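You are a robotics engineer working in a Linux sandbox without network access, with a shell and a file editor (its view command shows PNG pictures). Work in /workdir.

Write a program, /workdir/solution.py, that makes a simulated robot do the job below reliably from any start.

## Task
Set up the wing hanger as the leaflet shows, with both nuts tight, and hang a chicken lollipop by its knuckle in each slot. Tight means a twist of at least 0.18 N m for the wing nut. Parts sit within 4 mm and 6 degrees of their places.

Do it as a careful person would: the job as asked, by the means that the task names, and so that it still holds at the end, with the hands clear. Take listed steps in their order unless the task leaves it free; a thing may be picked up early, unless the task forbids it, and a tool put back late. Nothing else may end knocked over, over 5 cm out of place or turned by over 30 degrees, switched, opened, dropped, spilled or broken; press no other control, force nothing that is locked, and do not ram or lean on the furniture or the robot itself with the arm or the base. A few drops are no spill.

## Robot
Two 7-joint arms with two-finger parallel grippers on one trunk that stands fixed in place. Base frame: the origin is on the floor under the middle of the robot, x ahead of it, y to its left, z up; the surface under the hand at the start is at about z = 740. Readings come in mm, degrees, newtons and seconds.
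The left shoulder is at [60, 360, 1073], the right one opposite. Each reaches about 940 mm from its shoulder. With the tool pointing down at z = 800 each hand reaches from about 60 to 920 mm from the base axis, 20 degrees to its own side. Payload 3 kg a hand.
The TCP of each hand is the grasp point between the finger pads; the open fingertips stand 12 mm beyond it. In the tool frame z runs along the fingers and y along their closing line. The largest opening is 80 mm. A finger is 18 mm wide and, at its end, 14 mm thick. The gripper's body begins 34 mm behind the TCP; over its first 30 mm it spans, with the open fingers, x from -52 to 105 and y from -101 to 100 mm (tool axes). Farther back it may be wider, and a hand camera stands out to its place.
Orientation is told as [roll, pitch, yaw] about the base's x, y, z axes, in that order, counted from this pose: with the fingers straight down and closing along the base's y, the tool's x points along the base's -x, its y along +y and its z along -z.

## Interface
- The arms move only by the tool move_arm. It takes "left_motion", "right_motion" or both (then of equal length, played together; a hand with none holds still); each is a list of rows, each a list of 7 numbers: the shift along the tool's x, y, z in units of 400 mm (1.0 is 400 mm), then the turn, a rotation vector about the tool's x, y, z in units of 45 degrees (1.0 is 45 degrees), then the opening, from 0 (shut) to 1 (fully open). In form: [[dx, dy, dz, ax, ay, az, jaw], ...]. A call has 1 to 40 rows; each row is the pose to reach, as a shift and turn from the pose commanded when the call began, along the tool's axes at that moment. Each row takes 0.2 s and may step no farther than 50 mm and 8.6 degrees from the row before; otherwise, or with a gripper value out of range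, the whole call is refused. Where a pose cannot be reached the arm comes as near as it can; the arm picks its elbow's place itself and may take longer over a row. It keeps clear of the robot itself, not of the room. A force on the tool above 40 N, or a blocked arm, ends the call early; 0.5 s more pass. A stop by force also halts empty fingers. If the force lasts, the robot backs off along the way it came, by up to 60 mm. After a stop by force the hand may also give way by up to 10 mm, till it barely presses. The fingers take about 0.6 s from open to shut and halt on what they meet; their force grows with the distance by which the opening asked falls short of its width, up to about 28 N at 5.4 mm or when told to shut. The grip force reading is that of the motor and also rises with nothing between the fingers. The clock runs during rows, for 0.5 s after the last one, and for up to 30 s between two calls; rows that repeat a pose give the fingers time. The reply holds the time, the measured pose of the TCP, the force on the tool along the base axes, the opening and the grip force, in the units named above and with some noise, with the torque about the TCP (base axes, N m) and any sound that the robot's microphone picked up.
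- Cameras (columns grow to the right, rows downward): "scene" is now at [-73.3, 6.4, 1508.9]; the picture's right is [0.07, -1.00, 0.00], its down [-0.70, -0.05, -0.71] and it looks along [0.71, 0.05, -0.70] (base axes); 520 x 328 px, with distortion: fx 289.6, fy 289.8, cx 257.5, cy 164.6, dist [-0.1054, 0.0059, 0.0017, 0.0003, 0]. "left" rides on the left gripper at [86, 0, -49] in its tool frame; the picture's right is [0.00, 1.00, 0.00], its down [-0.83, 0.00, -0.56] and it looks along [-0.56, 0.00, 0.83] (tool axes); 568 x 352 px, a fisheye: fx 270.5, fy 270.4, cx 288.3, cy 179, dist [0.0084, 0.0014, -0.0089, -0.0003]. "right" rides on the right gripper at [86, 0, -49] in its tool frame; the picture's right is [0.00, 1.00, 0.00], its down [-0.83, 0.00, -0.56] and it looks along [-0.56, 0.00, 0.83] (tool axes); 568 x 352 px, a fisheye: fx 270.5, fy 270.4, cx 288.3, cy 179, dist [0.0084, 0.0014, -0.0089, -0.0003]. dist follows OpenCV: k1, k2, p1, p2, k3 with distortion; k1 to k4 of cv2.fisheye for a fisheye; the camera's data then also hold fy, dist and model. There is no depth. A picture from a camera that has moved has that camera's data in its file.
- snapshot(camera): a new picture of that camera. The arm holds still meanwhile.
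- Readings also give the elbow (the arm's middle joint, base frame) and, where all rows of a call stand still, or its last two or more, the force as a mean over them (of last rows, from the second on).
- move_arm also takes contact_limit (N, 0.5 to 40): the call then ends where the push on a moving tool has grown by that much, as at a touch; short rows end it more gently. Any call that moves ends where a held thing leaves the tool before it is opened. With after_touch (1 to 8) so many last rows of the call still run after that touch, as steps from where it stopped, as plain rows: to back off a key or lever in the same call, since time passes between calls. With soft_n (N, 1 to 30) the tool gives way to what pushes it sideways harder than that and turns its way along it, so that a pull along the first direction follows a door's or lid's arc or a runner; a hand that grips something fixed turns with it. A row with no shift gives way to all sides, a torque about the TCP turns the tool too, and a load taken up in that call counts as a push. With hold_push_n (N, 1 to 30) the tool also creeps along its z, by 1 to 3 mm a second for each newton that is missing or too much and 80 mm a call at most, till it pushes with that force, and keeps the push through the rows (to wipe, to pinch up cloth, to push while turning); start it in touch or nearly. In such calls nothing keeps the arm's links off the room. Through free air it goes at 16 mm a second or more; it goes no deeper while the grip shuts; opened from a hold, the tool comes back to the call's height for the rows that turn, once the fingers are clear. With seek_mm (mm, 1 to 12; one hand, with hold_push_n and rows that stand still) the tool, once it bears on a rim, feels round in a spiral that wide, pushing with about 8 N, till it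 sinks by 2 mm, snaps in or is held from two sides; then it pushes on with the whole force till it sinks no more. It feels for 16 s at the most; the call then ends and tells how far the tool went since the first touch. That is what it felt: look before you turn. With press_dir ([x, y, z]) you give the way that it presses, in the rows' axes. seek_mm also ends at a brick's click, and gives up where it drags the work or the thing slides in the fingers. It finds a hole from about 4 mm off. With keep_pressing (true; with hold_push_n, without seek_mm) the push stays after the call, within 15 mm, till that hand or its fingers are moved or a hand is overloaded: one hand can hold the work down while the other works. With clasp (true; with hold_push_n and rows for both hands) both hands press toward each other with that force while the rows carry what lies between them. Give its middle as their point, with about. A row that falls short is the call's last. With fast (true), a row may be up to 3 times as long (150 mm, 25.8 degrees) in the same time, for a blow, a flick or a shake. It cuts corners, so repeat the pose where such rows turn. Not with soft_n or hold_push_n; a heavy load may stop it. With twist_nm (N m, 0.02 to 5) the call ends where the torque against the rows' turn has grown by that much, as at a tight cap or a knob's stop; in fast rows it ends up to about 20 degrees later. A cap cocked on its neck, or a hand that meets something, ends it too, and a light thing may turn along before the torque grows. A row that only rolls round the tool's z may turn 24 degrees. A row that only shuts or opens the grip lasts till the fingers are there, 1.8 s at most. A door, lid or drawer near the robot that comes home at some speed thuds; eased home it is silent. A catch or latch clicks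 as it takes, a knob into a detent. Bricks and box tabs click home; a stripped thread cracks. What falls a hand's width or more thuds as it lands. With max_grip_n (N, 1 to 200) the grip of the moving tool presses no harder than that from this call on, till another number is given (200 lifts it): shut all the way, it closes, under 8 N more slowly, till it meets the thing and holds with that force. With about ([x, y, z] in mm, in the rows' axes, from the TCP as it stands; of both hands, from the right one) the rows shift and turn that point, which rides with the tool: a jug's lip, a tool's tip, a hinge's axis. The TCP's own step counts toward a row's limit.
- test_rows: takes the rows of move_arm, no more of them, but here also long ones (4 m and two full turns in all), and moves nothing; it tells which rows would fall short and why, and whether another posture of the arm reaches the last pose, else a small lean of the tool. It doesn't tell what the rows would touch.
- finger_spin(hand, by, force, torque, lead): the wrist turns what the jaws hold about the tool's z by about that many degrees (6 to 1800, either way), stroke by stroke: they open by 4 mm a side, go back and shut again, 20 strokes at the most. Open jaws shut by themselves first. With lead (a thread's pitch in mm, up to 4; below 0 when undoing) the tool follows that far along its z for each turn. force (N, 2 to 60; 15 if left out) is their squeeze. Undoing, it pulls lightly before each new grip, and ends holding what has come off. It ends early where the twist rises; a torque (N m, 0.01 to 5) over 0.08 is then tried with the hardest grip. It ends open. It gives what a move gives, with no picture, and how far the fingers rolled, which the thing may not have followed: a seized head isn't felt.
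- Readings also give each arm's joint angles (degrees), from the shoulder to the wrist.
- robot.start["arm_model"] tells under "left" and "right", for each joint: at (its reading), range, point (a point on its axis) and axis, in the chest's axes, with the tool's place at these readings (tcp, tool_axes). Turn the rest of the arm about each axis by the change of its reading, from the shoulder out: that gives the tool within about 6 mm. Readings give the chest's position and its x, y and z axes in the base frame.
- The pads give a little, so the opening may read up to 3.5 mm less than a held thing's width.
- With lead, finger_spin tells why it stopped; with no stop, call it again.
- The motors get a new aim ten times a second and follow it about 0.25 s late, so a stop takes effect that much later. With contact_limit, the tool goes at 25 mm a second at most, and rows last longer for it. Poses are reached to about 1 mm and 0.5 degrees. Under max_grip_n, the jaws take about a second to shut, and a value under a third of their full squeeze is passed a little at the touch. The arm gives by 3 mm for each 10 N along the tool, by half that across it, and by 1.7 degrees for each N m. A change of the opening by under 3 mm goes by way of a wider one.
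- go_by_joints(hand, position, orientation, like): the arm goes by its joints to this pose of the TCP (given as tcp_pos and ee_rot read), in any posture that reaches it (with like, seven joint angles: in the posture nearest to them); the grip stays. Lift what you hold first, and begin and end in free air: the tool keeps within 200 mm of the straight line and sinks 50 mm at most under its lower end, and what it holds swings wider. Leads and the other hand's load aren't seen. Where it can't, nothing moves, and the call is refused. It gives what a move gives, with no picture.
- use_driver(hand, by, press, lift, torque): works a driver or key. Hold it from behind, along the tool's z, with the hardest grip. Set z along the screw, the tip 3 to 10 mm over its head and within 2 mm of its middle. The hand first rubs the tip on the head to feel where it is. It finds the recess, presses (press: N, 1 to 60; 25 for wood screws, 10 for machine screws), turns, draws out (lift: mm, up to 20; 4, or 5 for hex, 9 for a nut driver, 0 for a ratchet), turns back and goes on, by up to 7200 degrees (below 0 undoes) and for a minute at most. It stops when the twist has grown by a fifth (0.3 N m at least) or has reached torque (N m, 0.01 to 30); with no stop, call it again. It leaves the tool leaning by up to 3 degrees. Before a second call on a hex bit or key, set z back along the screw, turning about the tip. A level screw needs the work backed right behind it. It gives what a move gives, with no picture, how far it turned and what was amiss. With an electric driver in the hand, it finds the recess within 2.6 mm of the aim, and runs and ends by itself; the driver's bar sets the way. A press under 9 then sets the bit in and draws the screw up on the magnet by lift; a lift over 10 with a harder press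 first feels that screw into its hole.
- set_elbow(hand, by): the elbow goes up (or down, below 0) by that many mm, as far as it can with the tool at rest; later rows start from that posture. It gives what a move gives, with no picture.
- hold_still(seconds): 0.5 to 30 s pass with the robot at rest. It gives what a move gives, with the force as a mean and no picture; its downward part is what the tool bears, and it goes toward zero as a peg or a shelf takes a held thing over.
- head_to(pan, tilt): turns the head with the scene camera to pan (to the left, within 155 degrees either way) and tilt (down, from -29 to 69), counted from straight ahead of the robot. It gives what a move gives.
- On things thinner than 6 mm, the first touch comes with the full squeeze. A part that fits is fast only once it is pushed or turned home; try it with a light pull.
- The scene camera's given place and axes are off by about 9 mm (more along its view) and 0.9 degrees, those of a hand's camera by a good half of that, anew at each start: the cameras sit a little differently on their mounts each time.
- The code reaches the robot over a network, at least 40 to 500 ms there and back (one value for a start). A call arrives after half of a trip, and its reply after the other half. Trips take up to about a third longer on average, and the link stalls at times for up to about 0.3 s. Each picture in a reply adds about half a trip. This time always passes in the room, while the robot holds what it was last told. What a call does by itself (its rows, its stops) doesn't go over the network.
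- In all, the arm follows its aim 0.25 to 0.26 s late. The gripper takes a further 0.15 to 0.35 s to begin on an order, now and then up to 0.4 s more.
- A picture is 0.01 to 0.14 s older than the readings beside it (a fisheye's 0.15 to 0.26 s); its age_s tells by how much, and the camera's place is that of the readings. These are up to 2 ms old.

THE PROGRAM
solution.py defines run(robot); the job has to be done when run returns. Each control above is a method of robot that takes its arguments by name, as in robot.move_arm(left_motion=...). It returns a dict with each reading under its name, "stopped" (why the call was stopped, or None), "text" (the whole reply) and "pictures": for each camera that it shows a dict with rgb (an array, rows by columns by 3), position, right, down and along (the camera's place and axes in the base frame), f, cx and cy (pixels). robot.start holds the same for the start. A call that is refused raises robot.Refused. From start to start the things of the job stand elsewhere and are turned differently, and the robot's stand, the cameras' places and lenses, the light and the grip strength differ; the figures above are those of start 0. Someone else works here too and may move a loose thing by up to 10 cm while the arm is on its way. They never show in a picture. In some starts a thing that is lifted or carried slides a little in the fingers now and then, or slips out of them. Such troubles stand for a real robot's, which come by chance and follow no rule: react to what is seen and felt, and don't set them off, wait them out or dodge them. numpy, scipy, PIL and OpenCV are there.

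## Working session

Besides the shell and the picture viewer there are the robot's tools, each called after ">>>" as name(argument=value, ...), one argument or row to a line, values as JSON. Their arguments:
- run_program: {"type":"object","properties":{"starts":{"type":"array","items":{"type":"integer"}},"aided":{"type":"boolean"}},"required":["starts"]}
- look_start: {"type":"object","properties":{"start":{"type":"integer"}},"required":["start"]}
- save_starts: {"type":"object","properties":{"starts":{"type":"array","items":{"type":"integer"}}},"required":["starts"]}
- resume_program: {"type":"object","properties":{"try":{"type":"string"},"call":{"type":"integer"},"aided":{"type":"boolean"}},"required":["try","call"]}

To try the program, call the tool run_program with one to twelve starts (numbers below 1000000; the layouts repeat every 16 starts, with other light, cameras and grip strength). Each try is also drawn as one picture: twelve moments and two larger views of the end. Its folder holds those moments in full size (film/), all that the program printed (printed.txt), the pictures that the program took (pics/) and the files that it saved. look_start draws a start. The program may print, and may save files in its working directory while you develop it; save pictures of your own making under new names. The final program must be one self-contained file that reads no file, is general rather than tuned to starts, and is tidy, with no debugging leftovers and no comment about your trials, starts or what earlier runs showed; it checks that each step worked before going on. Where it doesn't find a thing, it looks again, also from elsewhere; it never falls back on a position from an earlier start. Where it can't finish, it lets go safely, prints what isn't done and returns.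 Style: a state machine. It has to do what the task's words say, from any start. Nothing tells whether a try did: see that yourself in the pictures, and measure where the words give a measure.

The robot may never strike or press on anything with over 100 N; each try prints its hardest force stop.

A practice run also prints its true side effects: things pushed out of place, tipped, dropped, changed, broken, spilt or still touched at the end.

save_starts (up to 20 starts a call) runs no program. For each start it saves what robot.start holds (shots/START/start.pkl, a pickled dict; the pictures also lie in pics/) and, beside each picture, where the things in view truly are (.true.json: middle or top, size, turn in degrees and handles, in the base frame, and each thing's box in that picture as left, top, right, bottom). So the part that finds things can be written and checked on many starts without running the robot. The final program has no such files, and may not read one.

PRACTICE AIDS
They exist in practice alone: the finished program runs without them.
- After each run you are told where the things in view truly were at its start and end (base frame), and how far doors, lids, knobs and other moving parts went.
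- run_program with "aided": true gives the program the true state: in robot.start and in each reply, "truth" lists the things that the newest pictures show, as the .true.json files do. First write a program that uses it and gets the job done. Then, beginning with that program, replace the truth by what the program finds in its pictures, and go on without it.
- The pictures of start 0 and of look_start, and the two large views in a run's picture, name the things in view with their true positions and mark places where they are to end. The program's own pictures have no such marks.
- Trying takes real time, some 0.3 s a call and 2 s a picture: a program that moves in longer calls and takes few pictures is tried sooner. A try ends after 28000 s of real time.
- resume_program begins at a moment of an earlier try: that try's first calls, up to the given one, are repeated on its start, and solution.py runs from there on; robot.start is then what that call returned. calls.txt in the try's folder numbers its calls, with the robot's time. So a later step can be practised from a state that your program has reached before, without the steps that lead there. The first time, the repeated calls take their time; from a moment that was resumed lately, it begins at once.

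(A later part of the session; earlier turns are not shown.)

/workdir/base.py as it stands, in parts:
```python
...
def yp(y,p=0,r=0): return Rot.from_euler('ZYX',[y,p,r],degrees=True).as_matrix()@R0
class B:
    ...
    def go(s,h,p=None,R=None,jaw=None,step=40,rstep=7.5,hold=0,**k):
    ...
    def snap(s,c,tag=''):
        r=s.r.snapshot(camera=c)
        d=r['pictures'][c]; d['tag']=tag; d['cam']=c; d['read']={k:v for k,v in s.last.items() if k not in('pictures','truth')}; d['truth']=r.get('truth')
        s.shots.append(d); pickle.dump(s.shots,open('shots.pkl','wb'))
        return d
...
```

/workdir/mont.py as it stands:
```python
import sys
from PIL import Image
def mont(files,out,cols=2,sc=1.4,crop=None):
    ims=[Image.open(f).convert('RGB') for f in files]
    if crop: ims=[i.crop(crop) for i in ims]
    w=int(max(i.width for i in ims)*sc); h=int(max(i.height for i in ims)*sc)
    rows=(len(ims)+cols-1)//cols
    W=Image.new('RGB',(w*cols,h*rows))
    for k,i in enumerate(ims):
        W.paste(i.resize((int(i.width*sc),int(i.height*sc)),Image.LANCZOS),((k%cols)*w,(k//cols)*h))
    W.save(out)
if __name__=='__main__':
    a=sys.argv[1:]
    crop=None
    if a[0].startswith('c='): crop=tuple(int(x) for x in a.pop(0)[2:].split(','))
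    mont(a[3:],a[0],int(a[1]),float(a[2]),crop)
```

View /workdir/runs/009_start13/film.png

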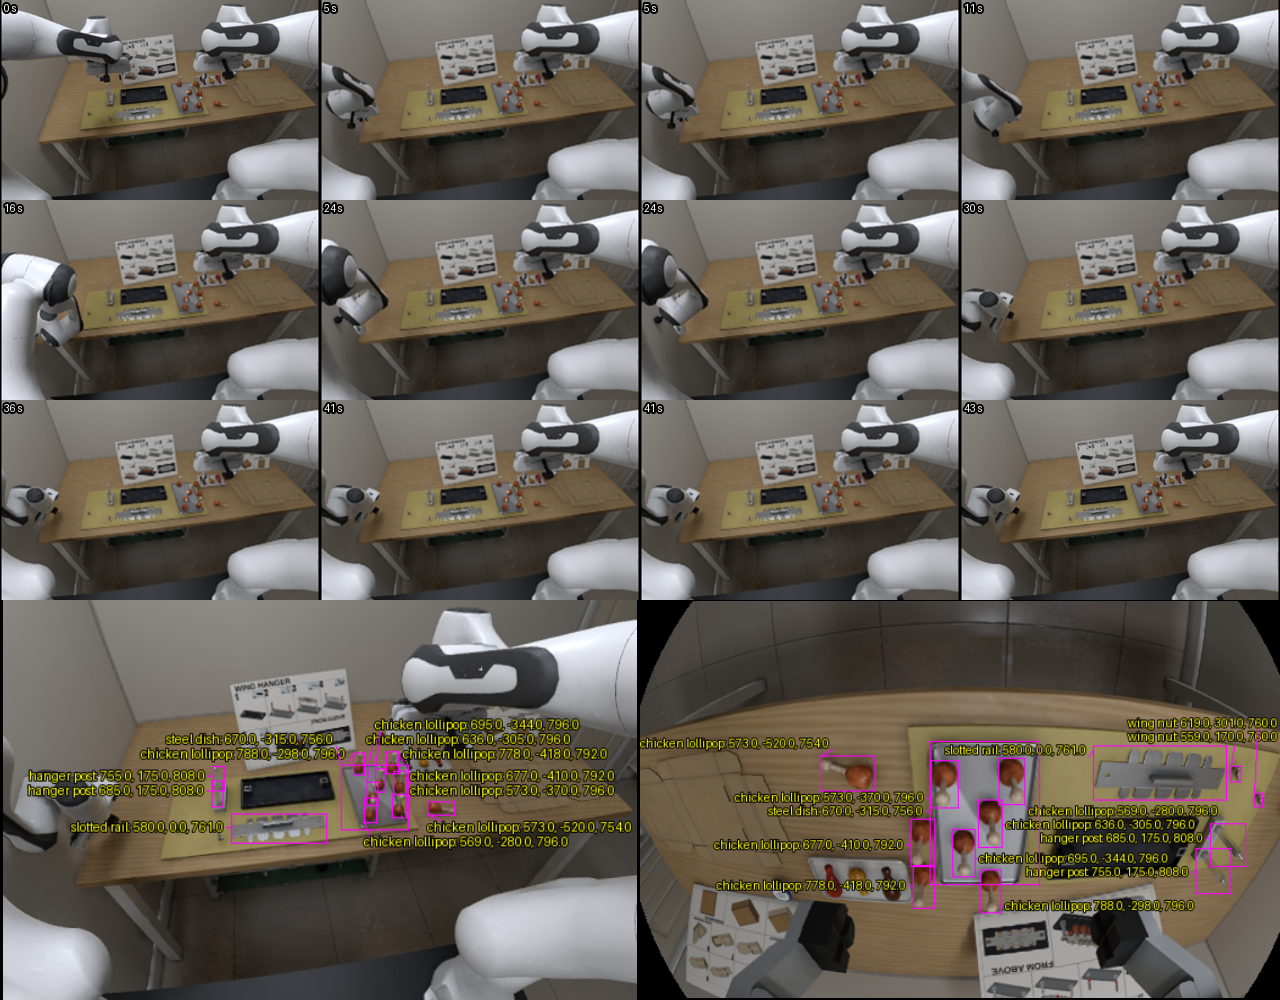

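View /workdir/v/a.png

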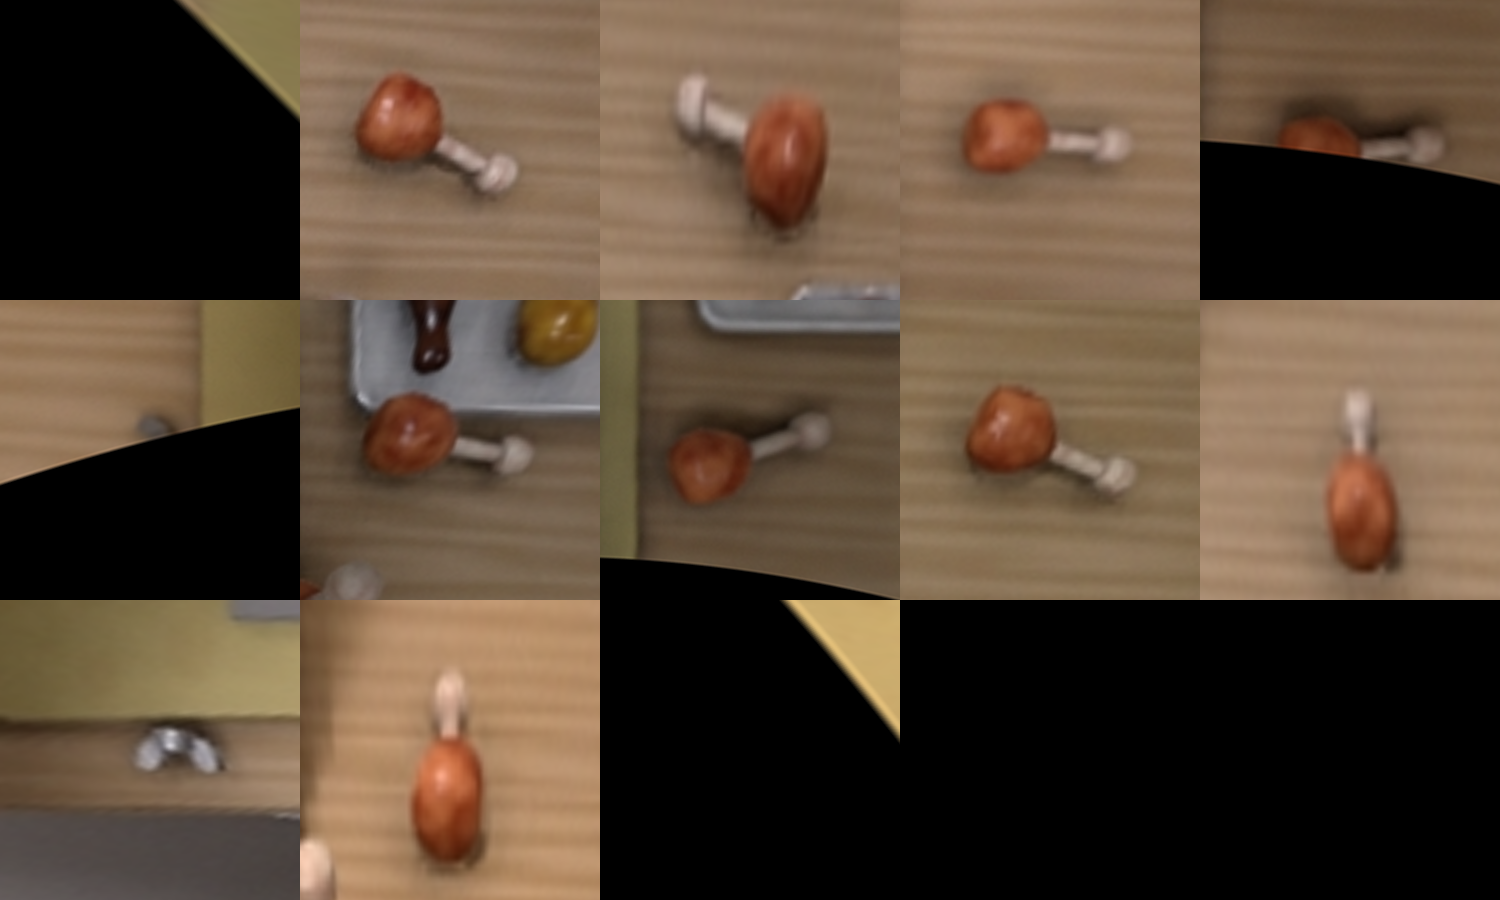

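```bash
cd /workdir; python3 mont.py c=190,150,430,320 v/a.png 3 2.4 $(ls runs/009_start0/pics/*left.png | sed -n '2,5p') $(ls runs/009_start4/pics/*right.png | sed -n '3p;7p')
```

```text
(no output)
```

View /workdir/v/a.png

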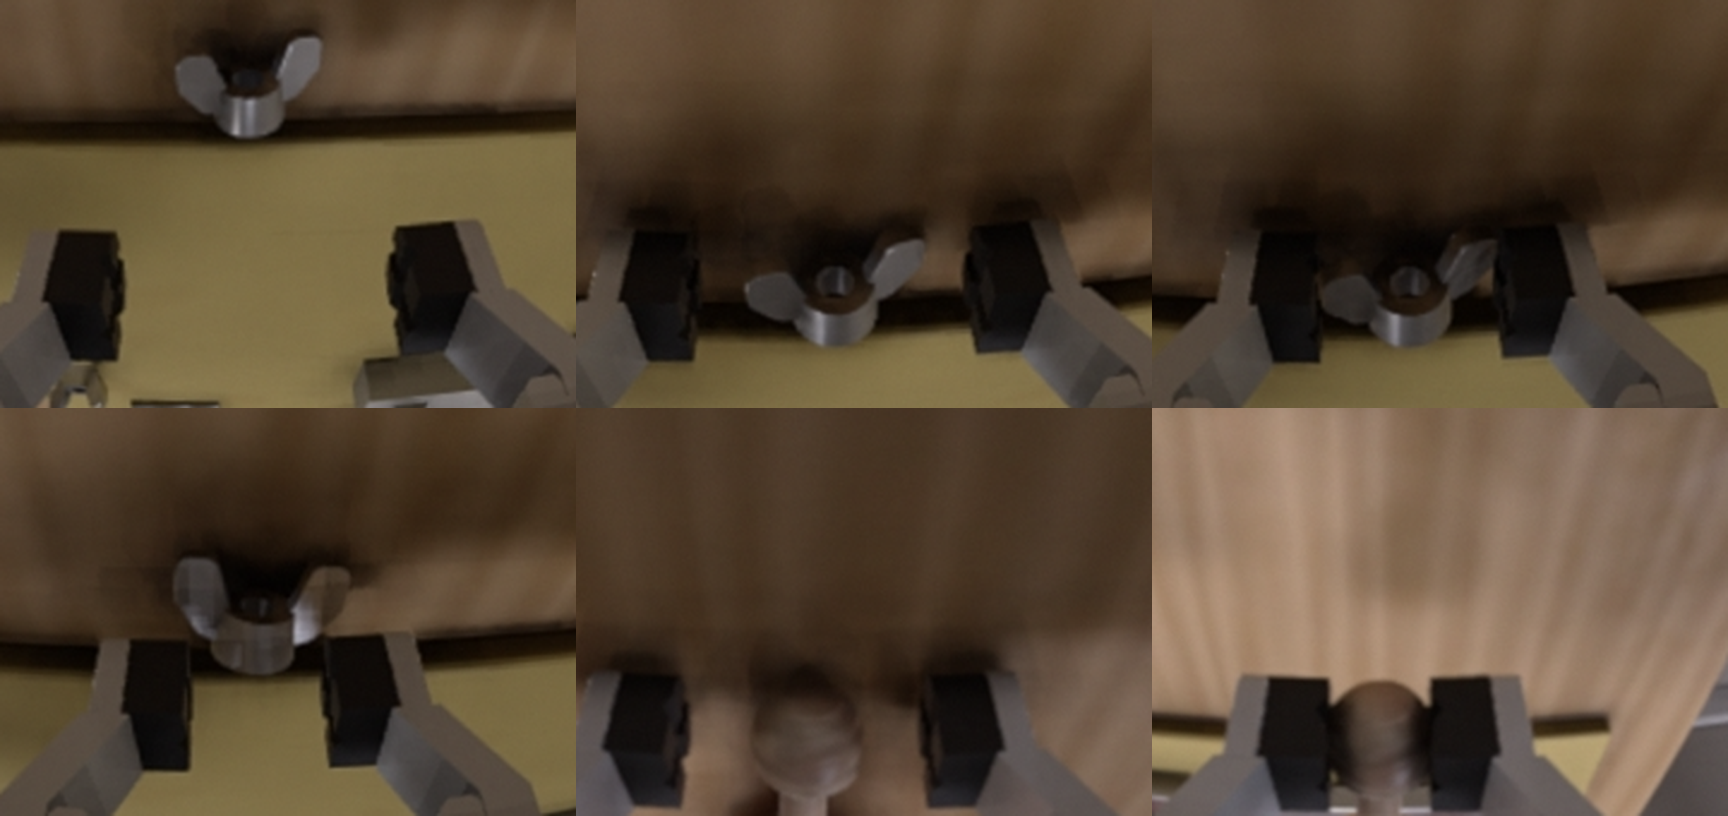

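```bash
cd /workdir; cat > solution.py <<'E'
import sys; sys.path.insert(0,'/workdir')
from base import *
def run(robot):
    b=B(robot); x=robot.start['left_tcp_pos'][0]
    def chk():
        if b.last['stopped'] and 'as much as was asked' not in b.last['stopped']: raise SystemExit
    if abs(x-516.8)<1:
        h='left'
        b.go('right',[450,-300,1050],yp(0))
        b.go(h,[560,100,1050],yp(0))
        b.go(h,[480,-10,1000],yp(0,0,-55),jaw=1); chk()
        b.go('right',[520,-170,1010],yp(45,-20),jaw=1,hold=3); chk(); b.snap('right')
        b.go(h,[480,-60,985],yp(0,0,-55),hold=3); chk(); b.snap('right')
        b.go(h,[480,-70,985],yp(-20,0,-55),hold=3); chk(); b.snap('right')
    elif abs(x-659.5)<1:
        h='right'
        b.go(h,[560,-700,900],yp(0),jaw=.3)
        for pi in (0,-15,-25,-35):
            b.quiet=1; b.go(h,[680,-700,810],yp(0,pi)); chk(); b.quiet=0
            b.go(h,[680,-700,735],step=5,contact_limit=3); chk()
            b.quiet=1; b.go(h,[680,-700,830]); b.quiet=0
    else:
        h='right'
        b.go(h,[600,-650,950],yp(0),jaw=.3)
        b.go(h,[600,-650,950],yp(90))
        b.go(h,[600,-650,950],yp(170))
        for pi in (45,55,65,75,85):
            b.quiet=1; b.go(h,[700,-650,830],yp(170,pi)); chk(); b.quiet=0
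            b.go(h,[700,-650,735],step=5,contact_limit=3); chk(); print(b.last['right_joint angles'],b.last['right_elbow'])
            b.quiet=1; b.go(h,[700,-650,830]); b.quiet=0
E
```

```text
(no output)
```

>>> run_program(
  starts=[0,4,13],
)

```text
start 0: the program ran to its end; ended at 12 s after 9 calls; force stops 0; side effects: none; picture: runs/010_start0/film.png
truly, at the start (base frame, mm): hanger post middle [685.0, 275.0, 808.0], turned -90.0 degrees; hanger post middle [755.0, 275.0, 808.0], turned -90.0 degrees; slotted rail middle [580.0, 100.0, 761.0], turned -90.0 degrees; chicken lollipop middle [603.0, -252.0, 796.0], turned 78.0 degrees; chicken lollipop middle [629.0, -311.0, 792.0], turned 30.0 degrees; chicken lollipop middle [704.0, -250.0, 796.0], turned -90.0 degrees; chicken lollipop middle [735.0, -349.0, 782.0], turned -114.0 degrees; chicken lollipop middle [584.0, -121.0, 792.0], turned -141.0 degrees; chicken lollipop middle [637.0, -180.0, 796.0], turned -90.0 degrees; chicken lollipop middle [704.0, -180.0, 796.0], turned -90.0 degrees; chicken lollipop middle [775.0, -227.0, 796.0], turned -87.0 degrees; wing nut middle [542.0, 283.0, 760.0], turned -149.0 degrees; wing nut middle [615.0, 459.0, 747.0], turned 179.0 degrees; steel dish middle [670.0, -215.0, 756.0], turned -90.0 degrees; yellow prep board middle [670.0, 60.0, 755.0], turned -90.0 degrees; drip pan middle [730.0, 60.0, 766.0], turned -90.0 degrees
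truly, at the end (base frame, mm): hanger post middle [685.0, 275.0, 808.0], turned -90.0 degrees; hanger post middle [755.0, 275.0, 808.0], turned -90.0 degrees; slotted rail middle [580.0, 100.0, 761.0], turned -90.0 degrees; chicken lollipop middle [603.0, -252.0, 796.0], turned 78.0 degrees; chicken lollipop middle [629.0, -311.0, 792.0], turned 30.0 degrees; chicken lollipop middle [704.0, -250.0, 796.0], turned -90.0 degrees; chicken lollipop middle [735.0, -349.0, 782.0], turned -114.0 degrees; chicken lollipop middle [584.0, -121.0, 792.0], turned -141.0 degrees; chicken lollipop middle [637.0, -180.0, 796.0], turned -90.0 degrees; chicken lollipop middle [704.0, -180.0, 796.0], turned -90.0 degrees; chicken lollipop middle [775.0, -227.0, 796.0], turned -87.0 degrees; wing nut middle [542.0, 283.0, 760.0], turned -149.0 degrees; wing nut middle [615.0, 459.0, 747.0], turned 179.0 degrees; steel dish middle [670.0, -215.0, 756.0], turned -90.0 degrees; yellow prep board middle [670.0, 60.0, 755.0], turned -90.0 degrees; drip pan middle [730.0, 60.0, 766.0], turned -90.0 degrees
go r [ 448.4 -300.3 1049.5] [0.0, 0.0, 0.0] F [0.6, -0.6, -0.2] T [0.03, 0.03, 0.03] gap 80.3 0.0 t 1.7
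go l [ 559.6   97.7 1051.4] [0.2, 0.1, 0.0] F [0.3, -0.1, 0.8] T [-0.07, 0.0, 0.0] gap 80.1 0.0 t 3.3
go l [ 479.2   -9.5 1000.1] [-55.3, -0.2, 0.0] F [0.0, 1.0, 0.1] T [-0.04, -0.01, 0.04] gap 80.1 0.1 t 5.5
go r [ 520.3 -170.5 1009.6] [-0.4, -20.0, 45.0] F [0.5, -0.5, -0.6] T [-0.04, 0.0, 0.04] gap 80.3 0.1 t 8.1
go l [478.7 -58.2 984.6] [-55.2, 0.0, 0.0] F [-0.7, 0.2, 0.6] T [0.02, -0.02, 0.03] gap 80.1 0.0 t 9.8
go l [480.  -69.1 984.8] [-55.1, 0.2, -19.9] F [0.2, 0.3, -0.3] T [0.01, 0.04, -0.01] gap 80.1 0.1 t 11.7

start 4: the program ran to its end; ended at 26 s after 13 calls; force stops 0; side effects: none; picture: runs/010_start4/film.png
truly, at the start (base frame, mm): hanger post middle [685.0, 125.0, 808.0], turned -90.0 degrees; hanger post middle [755.0, 125.0, 808.0], turned -90.0 degrees; slotted rail middle [580.0, -50.0, 761.0], turned -90.0 degrees; chicken lollipop middle [575.0, -389.0, 796.0], turned 99.0 degrees; chicken lollipop middle [599.0, -555.0, 754.0], turned -5.0 degrees; chicken lollipop middle [716.0, -401.0, 796.0], turned 0.0 degrees; chicken lollipop middle [771.0, -400.0, 796.0], turned -90.0 degrees; chicken lollipop middle [490.0, -309.0, 782.0], turned 28.0 degrees; chicken lollipop middle [637.0, -330.0, 796.0], turned -90.0 degrees; chicken lollipop middle [704.0, -330.0, 796.0], turned -90.0 degrees; chicken lollipop middle [771.0, -330.0, 796.0], turned -90.0 degrees; wing nut middle [538.0, 131.0, 760.0], turned -65.0 degrees; wing nut middle [583.0, 172.0, 760.0], turned 145.0 degrees; steel dish middle [670.0, -365.0, 756.0], turned -90.0 degrees; yellow prep board middle [670.0, -90.0, 755.0], turned -90.0 degrees; drip pan middle [730.0, -90.0, 766.0], turned -90.0 degrees
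truly, at the end (base frame, mm): hanger post middle [685.0, 125.0, 808.0], turned -90.0 degrees; hanger post middle [755.0, 125.0, 808.0], turned -90.0 degrees; slotted rail middle [580.0, -50.0, 761.0], turned -90.0 degrees; chicken lollipop middle [575.0, -389.0, 796.0], turned 99.0 degrees; chicken lollipop middle [599.0, -555.0, 754.0], turned -5.0 degrees; chicken lollipop middle [716.0, -401.0, 796.0], turned 0.0 degrees; chicken lollipop middle [771.0, -400.0, 796.0], turned -90.0 degrees; chicken lollipop middle [490.0, -309.0, 782.0], turned 28.0 degrees; chicken lollipop middle [637.0, -330.0, 796.0], turned -90.0 degrees; chicken lollipop middle [704.0, -330.0, 796.0], turned -90.0 degrees; chicken lollipop middle [771.0, -330.0, 796.0], turned -90.0 degrees; wing nut middle [538.0, 131.0, 760.0], turned -65.0 degrees; wing nut middle [583.0, 172.0, 760.0], turned 145.0 degrees; red drumette middle [820.0, -661.0, 758.0], turned 176.0 degrees; yellow drumette middle [821.0, -599.0, 759.0], turned -2.0 degrees; oblong dish middle [820.0, -600.0, 746.0], turned -180.0 degrees
go r [ 559.1 -700.8  899.4] [0.1, 0.1, 0.1] F [0.1, 0.0, 0.0] T [-0.05, 0.01, -0.01] gap 24.3 0.1 t 2.6
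go r [ 679.5 -700.9  752.2] [0.0, 0.1, 0.1] F [0.6, -0.2, -0.2] T [0.0, 0.0, 0.02] gap 24.3 0.0 t 8.1
    >> ["stopped in row 14 (right hand): the force on the tool changed by as much as was asked; the commanded pose now lies on the row's line, as far along as the tool got"]
go r [ 680.3 -700.1  754.1] [-0.1, -14.8, 0.1] F [-0.2, -0.1, 0.8] T [-0.03, -0.01, 0.01] gap 24.3 0.1 t 14.1
    >> ["stopped in row 13 (right hand): the force on the tool changed by as much as was asked; the commanded pose now lies on the row's line, as far along as the tool got"]
go r [ 679.2 -699.7  755.1] [0.2, -25.2, -0.2] F [0.8, -0.2, 0.5] T [0.0, 0.01, 0.0] gap 24.3 0.1 t 19.4
    >> ["stopped in row 13 (right hand): the force on the tool changed by as much as was asked; the commanded pose now lies on the row's line, as far along as the tool got"]
go r [ 681.2 -699.8  755.3] [-0.2, -35.2, 0.1] F [0.3, 0.2, 0.4] T [-0.01, 0.03, 0.0] gap 24.3 0.0 t 24.6
    >> ["stopped in row 13 (right hand): the force on the tool changed by as much as was asked; the commanded pose now lies on the row's line, as far along as the tool got"]

start 13: the program ran to its end; ended at 33 s after 18 calls; force stops 0; side effects: none; picture: runs/010_start13/film.png
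truly, at the start (base frame, mm): hanger post middle [685.0, 175.0, 808.0], turned -90.0 degrees; hanger post middle [755.0, 175.0, 808.0], turned -90.0 degrees; slotted rail middle [580.0, 0.0, 761.0], turned -90.0 degrees; chicken lollipop middle [573.0, -370.0, 796.0], turned 146.0 degrees; chicken lollipop middle [573.0, -520.0, 754.0], turned -20.0 degrees; chicken lollipop middle [677.0, -410.0, 792.0], turned -55.0 degrees; chicken lollipop middle [778.0, -418.0, 792.0], turned -87.0 degrees; chicken lollipop middle [569.0, -280.0, 796.0], turned -90.0 degrees; chicken lollipop middle [636.0, -305.0, 796.0], turned -178.0 degrees; chicken lollipop middle [695.0, -344.0, 796.0], turned 105.0 degrees; chicken lollipop middle [788.0, -298.0, 796.0], turned -111.0 degrees; wing nut middle [559.0, 170.0, 760.0], turned -152.0 degrees; wing nut middle [619.0, 301.0, 760.0], turned 35.0 degrees; yellow prep board middle [670.0, -40.0, 755.0], turned -90.0 degrees; drip pan middle [730.0, -40.0, 766.0], turned -90.0 degrees; steel dish middle [670.0, -315.0, 756.0], turned -90.0 degrees
truly, at the end (base frame, mm): hanger post middle [685.0, 175.0, 808.0], turned -90.0 degrees; hanger post middle [755.0, 175.0, 808.0], turned -90.0 degrees; slotted rail middle [580.0, 0.0, 761.0], turned -90.0 degrees; chicken lollipop middle [573.0, -370.0, 796.0], turned 146.0 degrees; chicken lollipop middle [573.0, -520.0, 754.0], turned -20.0 degrees; chicken lollipop middle [677.0, -410.0, 792.0], turned -55.0 degrees; chicken lollipop middle [778.0, -418.0, 792.0], turned -87.0 degrees; chicken lollipop middle [569.0, -280.0, 796.0], turned -90.0 degrees; chicken lollipop middle [636.0, -305.0, 796.0], turned -178.0 degrees; chicken lollipop middle [695.0, -344.0, 796.0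], turned 105.0 degrees; chicken lollipop middle [788.0, -298.0, 796.0], turned -111.0 degrees; wing nut middle [559.0, 170.0, 760.0], turned -152.0 degrees; wing nut middle [619.0, 301.0, 760.0], turned 35.0 degrees; red drumette middle [820.0, -612.0, 758.0], turned 176.0 degrees; yellow drumette middle [820.0, -549.0, 759.0], turned -2.0 degrees; oblong dish middle [820.0, -550.0, 746.0], turned 180.0 degrees
, 0.1] F [0.3, -0.2, 0.6] T [-0.06, 0.0, 0.0] gap 24.1 0.0 t 2.6
go r [ 600.2 -649.7  949.5] [0.1, -0.1, 90.1] F [0.9, -0.4, -0.8] T [-0.01, -0.01, 0.01] gap 24.1 0.0 t 5.7
go r [ 599.9 -651.1  949.4] [-0.1, 0.1, 170.3] F [-0.2, -0.5, -0.6] T [-0.02, 0.01, 0.01] gap 24.1 0.1 t 8.5
go r [ 701.3 -650.1  755.1] [0.2, 44.8, 170.3] F [0.4, 0.1, 0.1] T [0.01, -0.03, -0.02] gap 24.1 0.1 t 14.6
    >> ["stopped in row 17 (right hand): the force on the tool changed by as much as was asked; the commanded pose now lies on the row's line, as far along as the tool got"]
[-41.5, 57.1, 12.9, 106.6, -21.4, -25.0, -185.9] [305.3, -549.7, 1177.2]
go r [ 700.8 -651.7  799.8] [-0.9, 54.5, 169.3] F [0.2, -0.3, 0.6] T [-0.01, 0.03, -0.03] gap 24.1 0.2 t 19.6
    >> ['right hand out of reach, approached as far as the arm can: row 7 (row 7: joint 6, 7 at its end (1 is at the shoulder); short by 6.0 mm and 1.0 degrees)']
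[-55.2, 58.7, 30.1, 111.5, -11.3, -32.7, -207.0] [271.4, -588.6, 1180.0]
    >> ['right hand out of reach, approached as far as the arm can: row 1 (row 1: joint 6, 7 at its end (1 is at the shoulder); short by 2.0 mm and 4.0 degrees)']
go r [ 702.1 -651.6  803.2] [-1.5, 55.5, 169.7] F [0.5, 0.5, 0.1] T [-0.01, 0.01, 0.0] gap 24.1 0.1 t 23.7
    >> ['right hand out of reach, approached as far as the arm can: row 7 (row 7: joint 6, 7 at its end (1 is at the shoulder); short by 6.0 mm and 1.0 degrees)']
[-57.3, 59.6, 32.1, 111.4, -13.1, -32.7, -208.0] [263.8, -597.0, 1172.0]
    >> ['right hand out of reach, approached as far as the arm can: row 1 (row 1: joint 6, 7 at its end (1 is at the shoulder); short by 1.0 mm and 5.0 degrees)']
go r [ 701.6 -652.2  806.5] [-2.4, 56.4, 169.6] F [1.4, 0.2, 0.4] T [0.0, 0.02, -0.01] gap 24.1 0.0 t 28.1
    >> ['right hand out of reach, approached as far as the arm can: row 6 (row 6: joint 6, 7 at its end (1 is at the shoulder); short by 6.0 mm and 1.0 degrees)']
[-59.1, 60.3, 33.5, 111.6, -14.7, -32.7, -208.3] [257.1, -599.2, 1169.5]
    >> ['right hand out of reach, approached as far as the arm can: row 1 (row 1: joint 6, 7 at its end (1 is at the shoulder); short by 1.0 mm and 6.0 degrees)']
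go r [ 702.4 -652.6  798. ] [-3.2, 56.9, 169.3] F [0.5, 1.2, 0.8] T [0.01, 0.0, 0.02] gap 24.1 0.0 t 32.2
    >> ['right hand out of reach, approached as far as the arm can: row 8 (row 8: joint 6, 7 at its end (1 is at the shoulder); short by 6.0 mm and 1.0 degrees)']
[-59.7, 62.3, 33.8, 110.4, -16.7, -32.8, -208.0] [258.6, -605.1, 1161.6]
```

```bash
cd /workdir; ls; cat base.py; cat cam.py; cat solution.py; cat mont.py
```

```text
__pycache__
ba0.py
base.py
cam.py
mont.py
pics
runs
shots
solution.py
start0
tab.py
v
import numpy as np, time, pickle, os, sys
from scipy.spatial.transform import Rotation as Rot
np.set_printoptions(precision=2,suppress=True,linewidth=160)
R0=np.diag([-1.,1,-1])
def rpy(r,p,y): return Rot.from_euler('xyz',[r,p,y],degrees=True).as_matrix()@R0
def yp(y,p=0,r=0): return Rot.from_euler('ZYX',[y,p,r],degrees=True).as_matrix()@R0
class B:
    def __init__(s,robot):
        s.r=robot; s.last=robot.start; s.jaw={h:(min(1,s.last[h+'_finger_gap']/80) if s.last[h+'_finger_force']<2 else 0.) for h in ('left','right')}
        s.cmd={h:s.pose(h) for h in s.jaw}; s.shots=[]
    def pose(s,h): return np.array(s.last[h+'_tcp_pos']), rpy(*s.last[h+'_ee_rot'])
    def rep(s,h,tag=''):
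        p,R=s.pose(h); L=s.last
        if not getattr(s,'quiet',0): print(tag,h[0],p,L[h+'_ee_rot'],'F',L[h+'_ft_force'],'T',L[h+'_ft_torque'],'gap',L[h+'_finger_gap'],L[h+'_finger_force'],'t',L['time'])
        known=('time','left_','right_','chest','head pan','left joints','right joints')
        ex=[l[:400] for l in L['text'].split('\n') if not l.startswith(known)]
        if ex: print('    >>',ex)
    def go(s,h,p=None,R=None,jaw=None,step=40,rstep=7.5,hold=0,**k):
        p0,Rr=s.cmd[h]
        if p is None: p=p0
        if R is None: R=Rr
        p=np.array(p,float)
        if jaw is not None: s.jaw[h]=jaw
        d=Rr.T@(p-p0); rv=Rot.from_matrix(Rr.T@R).as_rotvec(degrees=True)
        n=int(max(1,np.ceil(np.linalg.norm(d)/step),np.ceil(np.linalg.norm(rv)/rstep)))
        rows=[list(d*i/n/400)+list(rv*i/n/45)+[s.jaw[h]] for i in range(1,n+1)]
        rows+=[rows[-1]]*hold
        s.last=s.r.move_arm(**{h+'_motion':rows},**k)
        s.cmd[h]=(p,R)
        s.rep(h,'go')
        if s.last['stopped'] or 'out of reach' in s.last['text'] or 'hold_push_n' in k or 'soft_n' in k: s.cmd[h]=s.pose(h)
        return s.last
    def call(s,h,name,**k):
        s.last=getattr(s.r,name)(**k); s.rep(h,name); s.cmd[h]=s.pose(h); return s.last
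    def snap(s,c,tag=''):
        r=s.r.snapshot(camera=c)
        d=r['pictures'][c]; d['tag']=tag; d['cam']=c; d['read']={k:v for k,v in s.last.items() if k not in('pictures','truth')}; d['truth']=r.get('truth')
        s.shots.append(d); pickle.dump(s.shots,open('shots.pkl','wb'))
        return d
    def truth(s,name,c='scene'):
        T=s.snap(c)['truth']
        if isinstance(T,dict): T=T.get('things',T)
        o=[t for t in T if name in t['name']]
        for t in o: print('   truth',t['name'],t['centre'],t['yaw'],t['tilt'],t['foot_top_z'])
        return o
def fine(b,h,p,R=None,tol=0.35):
    p=np.array(p,float)
    b.quiet=1; b.go(h,p,R,hold=2)
    for _ in range(3):
        e=p-b.pose(h)[0]
        if np.linalg.norm(e[:2])<tol: break
        b.go(h,b.cmd[h][0]+e*0.8,hold=1)
    b.quiet=0; b.rep(h,'fine')
import numpy as np, cv2, json
from PIL import Image
class Cam:
    def __init__(s,d):
        s.p=np.array(d['position'],float)
        M=np.array([d['right'],d['down'],d['along']],float)
        u,_,vt=np.linalg.svd(M); s.M=u@vt
        s.f=np.array([d['f'],d.get('fy',d['f'])]); s.c=np.array([d['cx'],d['cy']]); s.k=np.array(d['dist'],float); s.fish=d['model']=='fisheye'
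        s.rgb=d.get('rgb')
    def proj(s,P):
        q=(np.asarray(P,float)-s.p)@s.M.T
        if s.fish:
            r=np.hypot(q[...,0],q[...,1])+1e-9; t=np.arctan2(r,q[...,2]); k=s.k
            td=t*(1+k[0]*t**2+k[1]*t**4+k[2]*t**6+k[3]*t**8)
            return q[...,:2]*(td/r)[...,None]*s.f+s.c
        x=q[...,0]/q[...,2]; y=q[...,1]/q[...,2]; r2=x*x+y*y; k=s.k
        g=1+k[0]*r2+k[1]*r2**2+k[4]*r2**3
        return np.stack([x*g+2*k[2]*x*y+k[3]*(r2+2*x*x),y*g+k[2]*(r2+2*y*y)+2*k[3]*x*y],-1)*s.f+s.c
    def ray(s,uv):
        m=(np.asarray(uv,float)-s.c)/s.f; k=s.k
        if s.fish:
            td=np.linalg.norm(m,axis=-1)+1e-9; t=td.copy()
            for _ in range(12): t=td/(1+k[0]*t**2+k[1]*t**4+k[2]*t**6+k[3]*t**8)
            q=np.concatenate([m*(np.sin(t)/td)[...,None],np.cos(t)[...,None]],-1)
        else:
            x=m[...,0].copy();y=m[...,1].copy()
            for _ in range(12):
                r2=x*x+y*y; g=1+k[0]*r2+k[1]*r2**2+k[4]*r2**3
                x,y=(m[...,0]-2*k[2]*x*y-k[3]*(r2+2*x*x))/g,(m[...,1]-k[2]*(r2+2*y*y)-2*k[3]*x*y)/g
            q=np.stack([x,y,np.ones_like(x)],-1); q/=np.linalg.norm(q,axis=-1,keepdims=True)
        return q@s.M
    def hit(s,uv,z):
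        d=s.ray(uv); return s.p+d*((z-s.p[2])/d[...,2])[...,None]
    def plane(s,o,a,b,na,nb,res):
        u=(np.arange(na)-(na-1)/2)*res; v=(np.arange(nb)-(nb-1)/2)*res
        P=np.asarray(o,float)+u[None,:,None]*np.asarray(a,float)+v[:,None,None]*np.asarray(b,float)
        uv=s.proj(P).astype(np.float32)
        return cv2.remap(s.rgb,uv[...,0],uv[...,1],cv2.INTER_CUBIC)
def load(f):
    f=f.replace('.png','')
    d=json.load(open(f+'.json')); d['rgb']=np.array(Image.open(f+'.png').convert('RGB')); return Cam(d)
def grid(im,res,step=10):
    im=im.copy(); h,w=im.shape[:2]
    for k in range(-100,101):
        x=int(round((w-1)/2+k*step/res)); y=int(round((h-1)/2+k*step/res))
        col=(255,0,0) if k==0 else (0,255,255) if k%5==0 else (0,160,0)
        if 0<=x<w: im[::4,x]=col
        if 0<=y<h: im[y,::4]=col
    return im
from scipy.spatial.transform import Rotation as Rot
def cal(c,x):
    import copy
    c=copy.copy(c); x=np.array(x,float)
    c.p=c.p+x[:3]@c.M; c.M=Rot.from_rotvec(x[3:6],degrees=True).as_matrix().T@c.M; return c
X0={'left':[-3.33,4.85,-12.271,0.006,0.234,0.933],'right':[0.531,0.725,-4.584,0.196,0.005,0.442]}
import sys; sys.path.insert(0,'/workdir')
from base import *
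def run(robot):
    b=B(robot); x=robot.start['left_tcp_pos'][0]
    def chk():
        if b.last['stopped'] and 'as much as was asked' not in b.last['stopped']: raise SystemExit
    if abs(x-516.8)<1:
        h='left'
        b.go('right',[450,-300,1050],yp(0))
        b.go(h,[560,100,1050],yp(0))
        b.go(h,[480,-10,1000],yp(0,0,-55),jaw=1); chk()
        b.go('right',[520,-170,1010],yp(45,-20),jaw=1,hold=3); chk(); b.snap('right')
        b.go(h,[480,-60,985],yp(0,0,-55),hold=3); chk(); b.snap('right')
        b.go(h,[480,-70,985],yp(-20,0,-55),hold=3); chk(); b.snap('right')
    elif abs(x-659.5)<1:
        h='right'
        b.go(h,[560,-700,900],yp(0),jaw=.3)
        for pi in (0,-15,-25,-35):
            b.quiet=1; b.go(h,[680,-700,810],yp(0,pi)); chk(); b.quiet=0
            b.go(h,[680,-700,735],step=5,contact_limit=3); chk()
            b.quiet=1; b.go(h,[680,-700,830]); b.quiet=0
    else:
        h='right'
        b.go(h,[600,-650,950],yp(0),jaw=.3)
        b.go(h,[600,-650,950],yp(90))
        b.go(h,[600,-650,950],yp(170))
        for pi in (45,55,65,75,85):
            b.quiet=1; b.go(h,[700,-650,830],yp(170,pi)); chk(); b.quiet=0
            b.go(h,[700,-650,735],step=5,contact_limit=3); chk(); print(b.last['right_joint angles'],b.last['right_elbow'])
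            b.quiet=1; b.go(h,[700,-650,830]); b.quiet=0
import sys
from PIL import Image
def mont(files,out,cols=2,sc=1.4,crop=None):
    ims=[Image.open(f).convert('RGB') for f in files]
    if crop: ims=[i.crop(crop) for i in ims]
    w=int(max(i.width for i in ims)*sc); h=int(max(i.height for i in ims)*sc)
    rows=(len(ims)+cols-1)//cols
    W=Image.new('RGB',(w*cols,h*rows))
    for k,i in enumerate(ims):
        W.paste(i.resize((int(i.width*sc),int(i.height*sc)),Image.LANCZOS),((k%cols)*w,(k//cols)*h))
    W.save(out)
if __name__=='__main__':
    a=sys.argv[1:]
    crop=None
    if a[0].startswith('c='): crop=tuple(int(x) for x in a.pop(0)[2:].split(','))
    mont(a[3:],a[0],int(a[1]),float(a[2]),crop)
```

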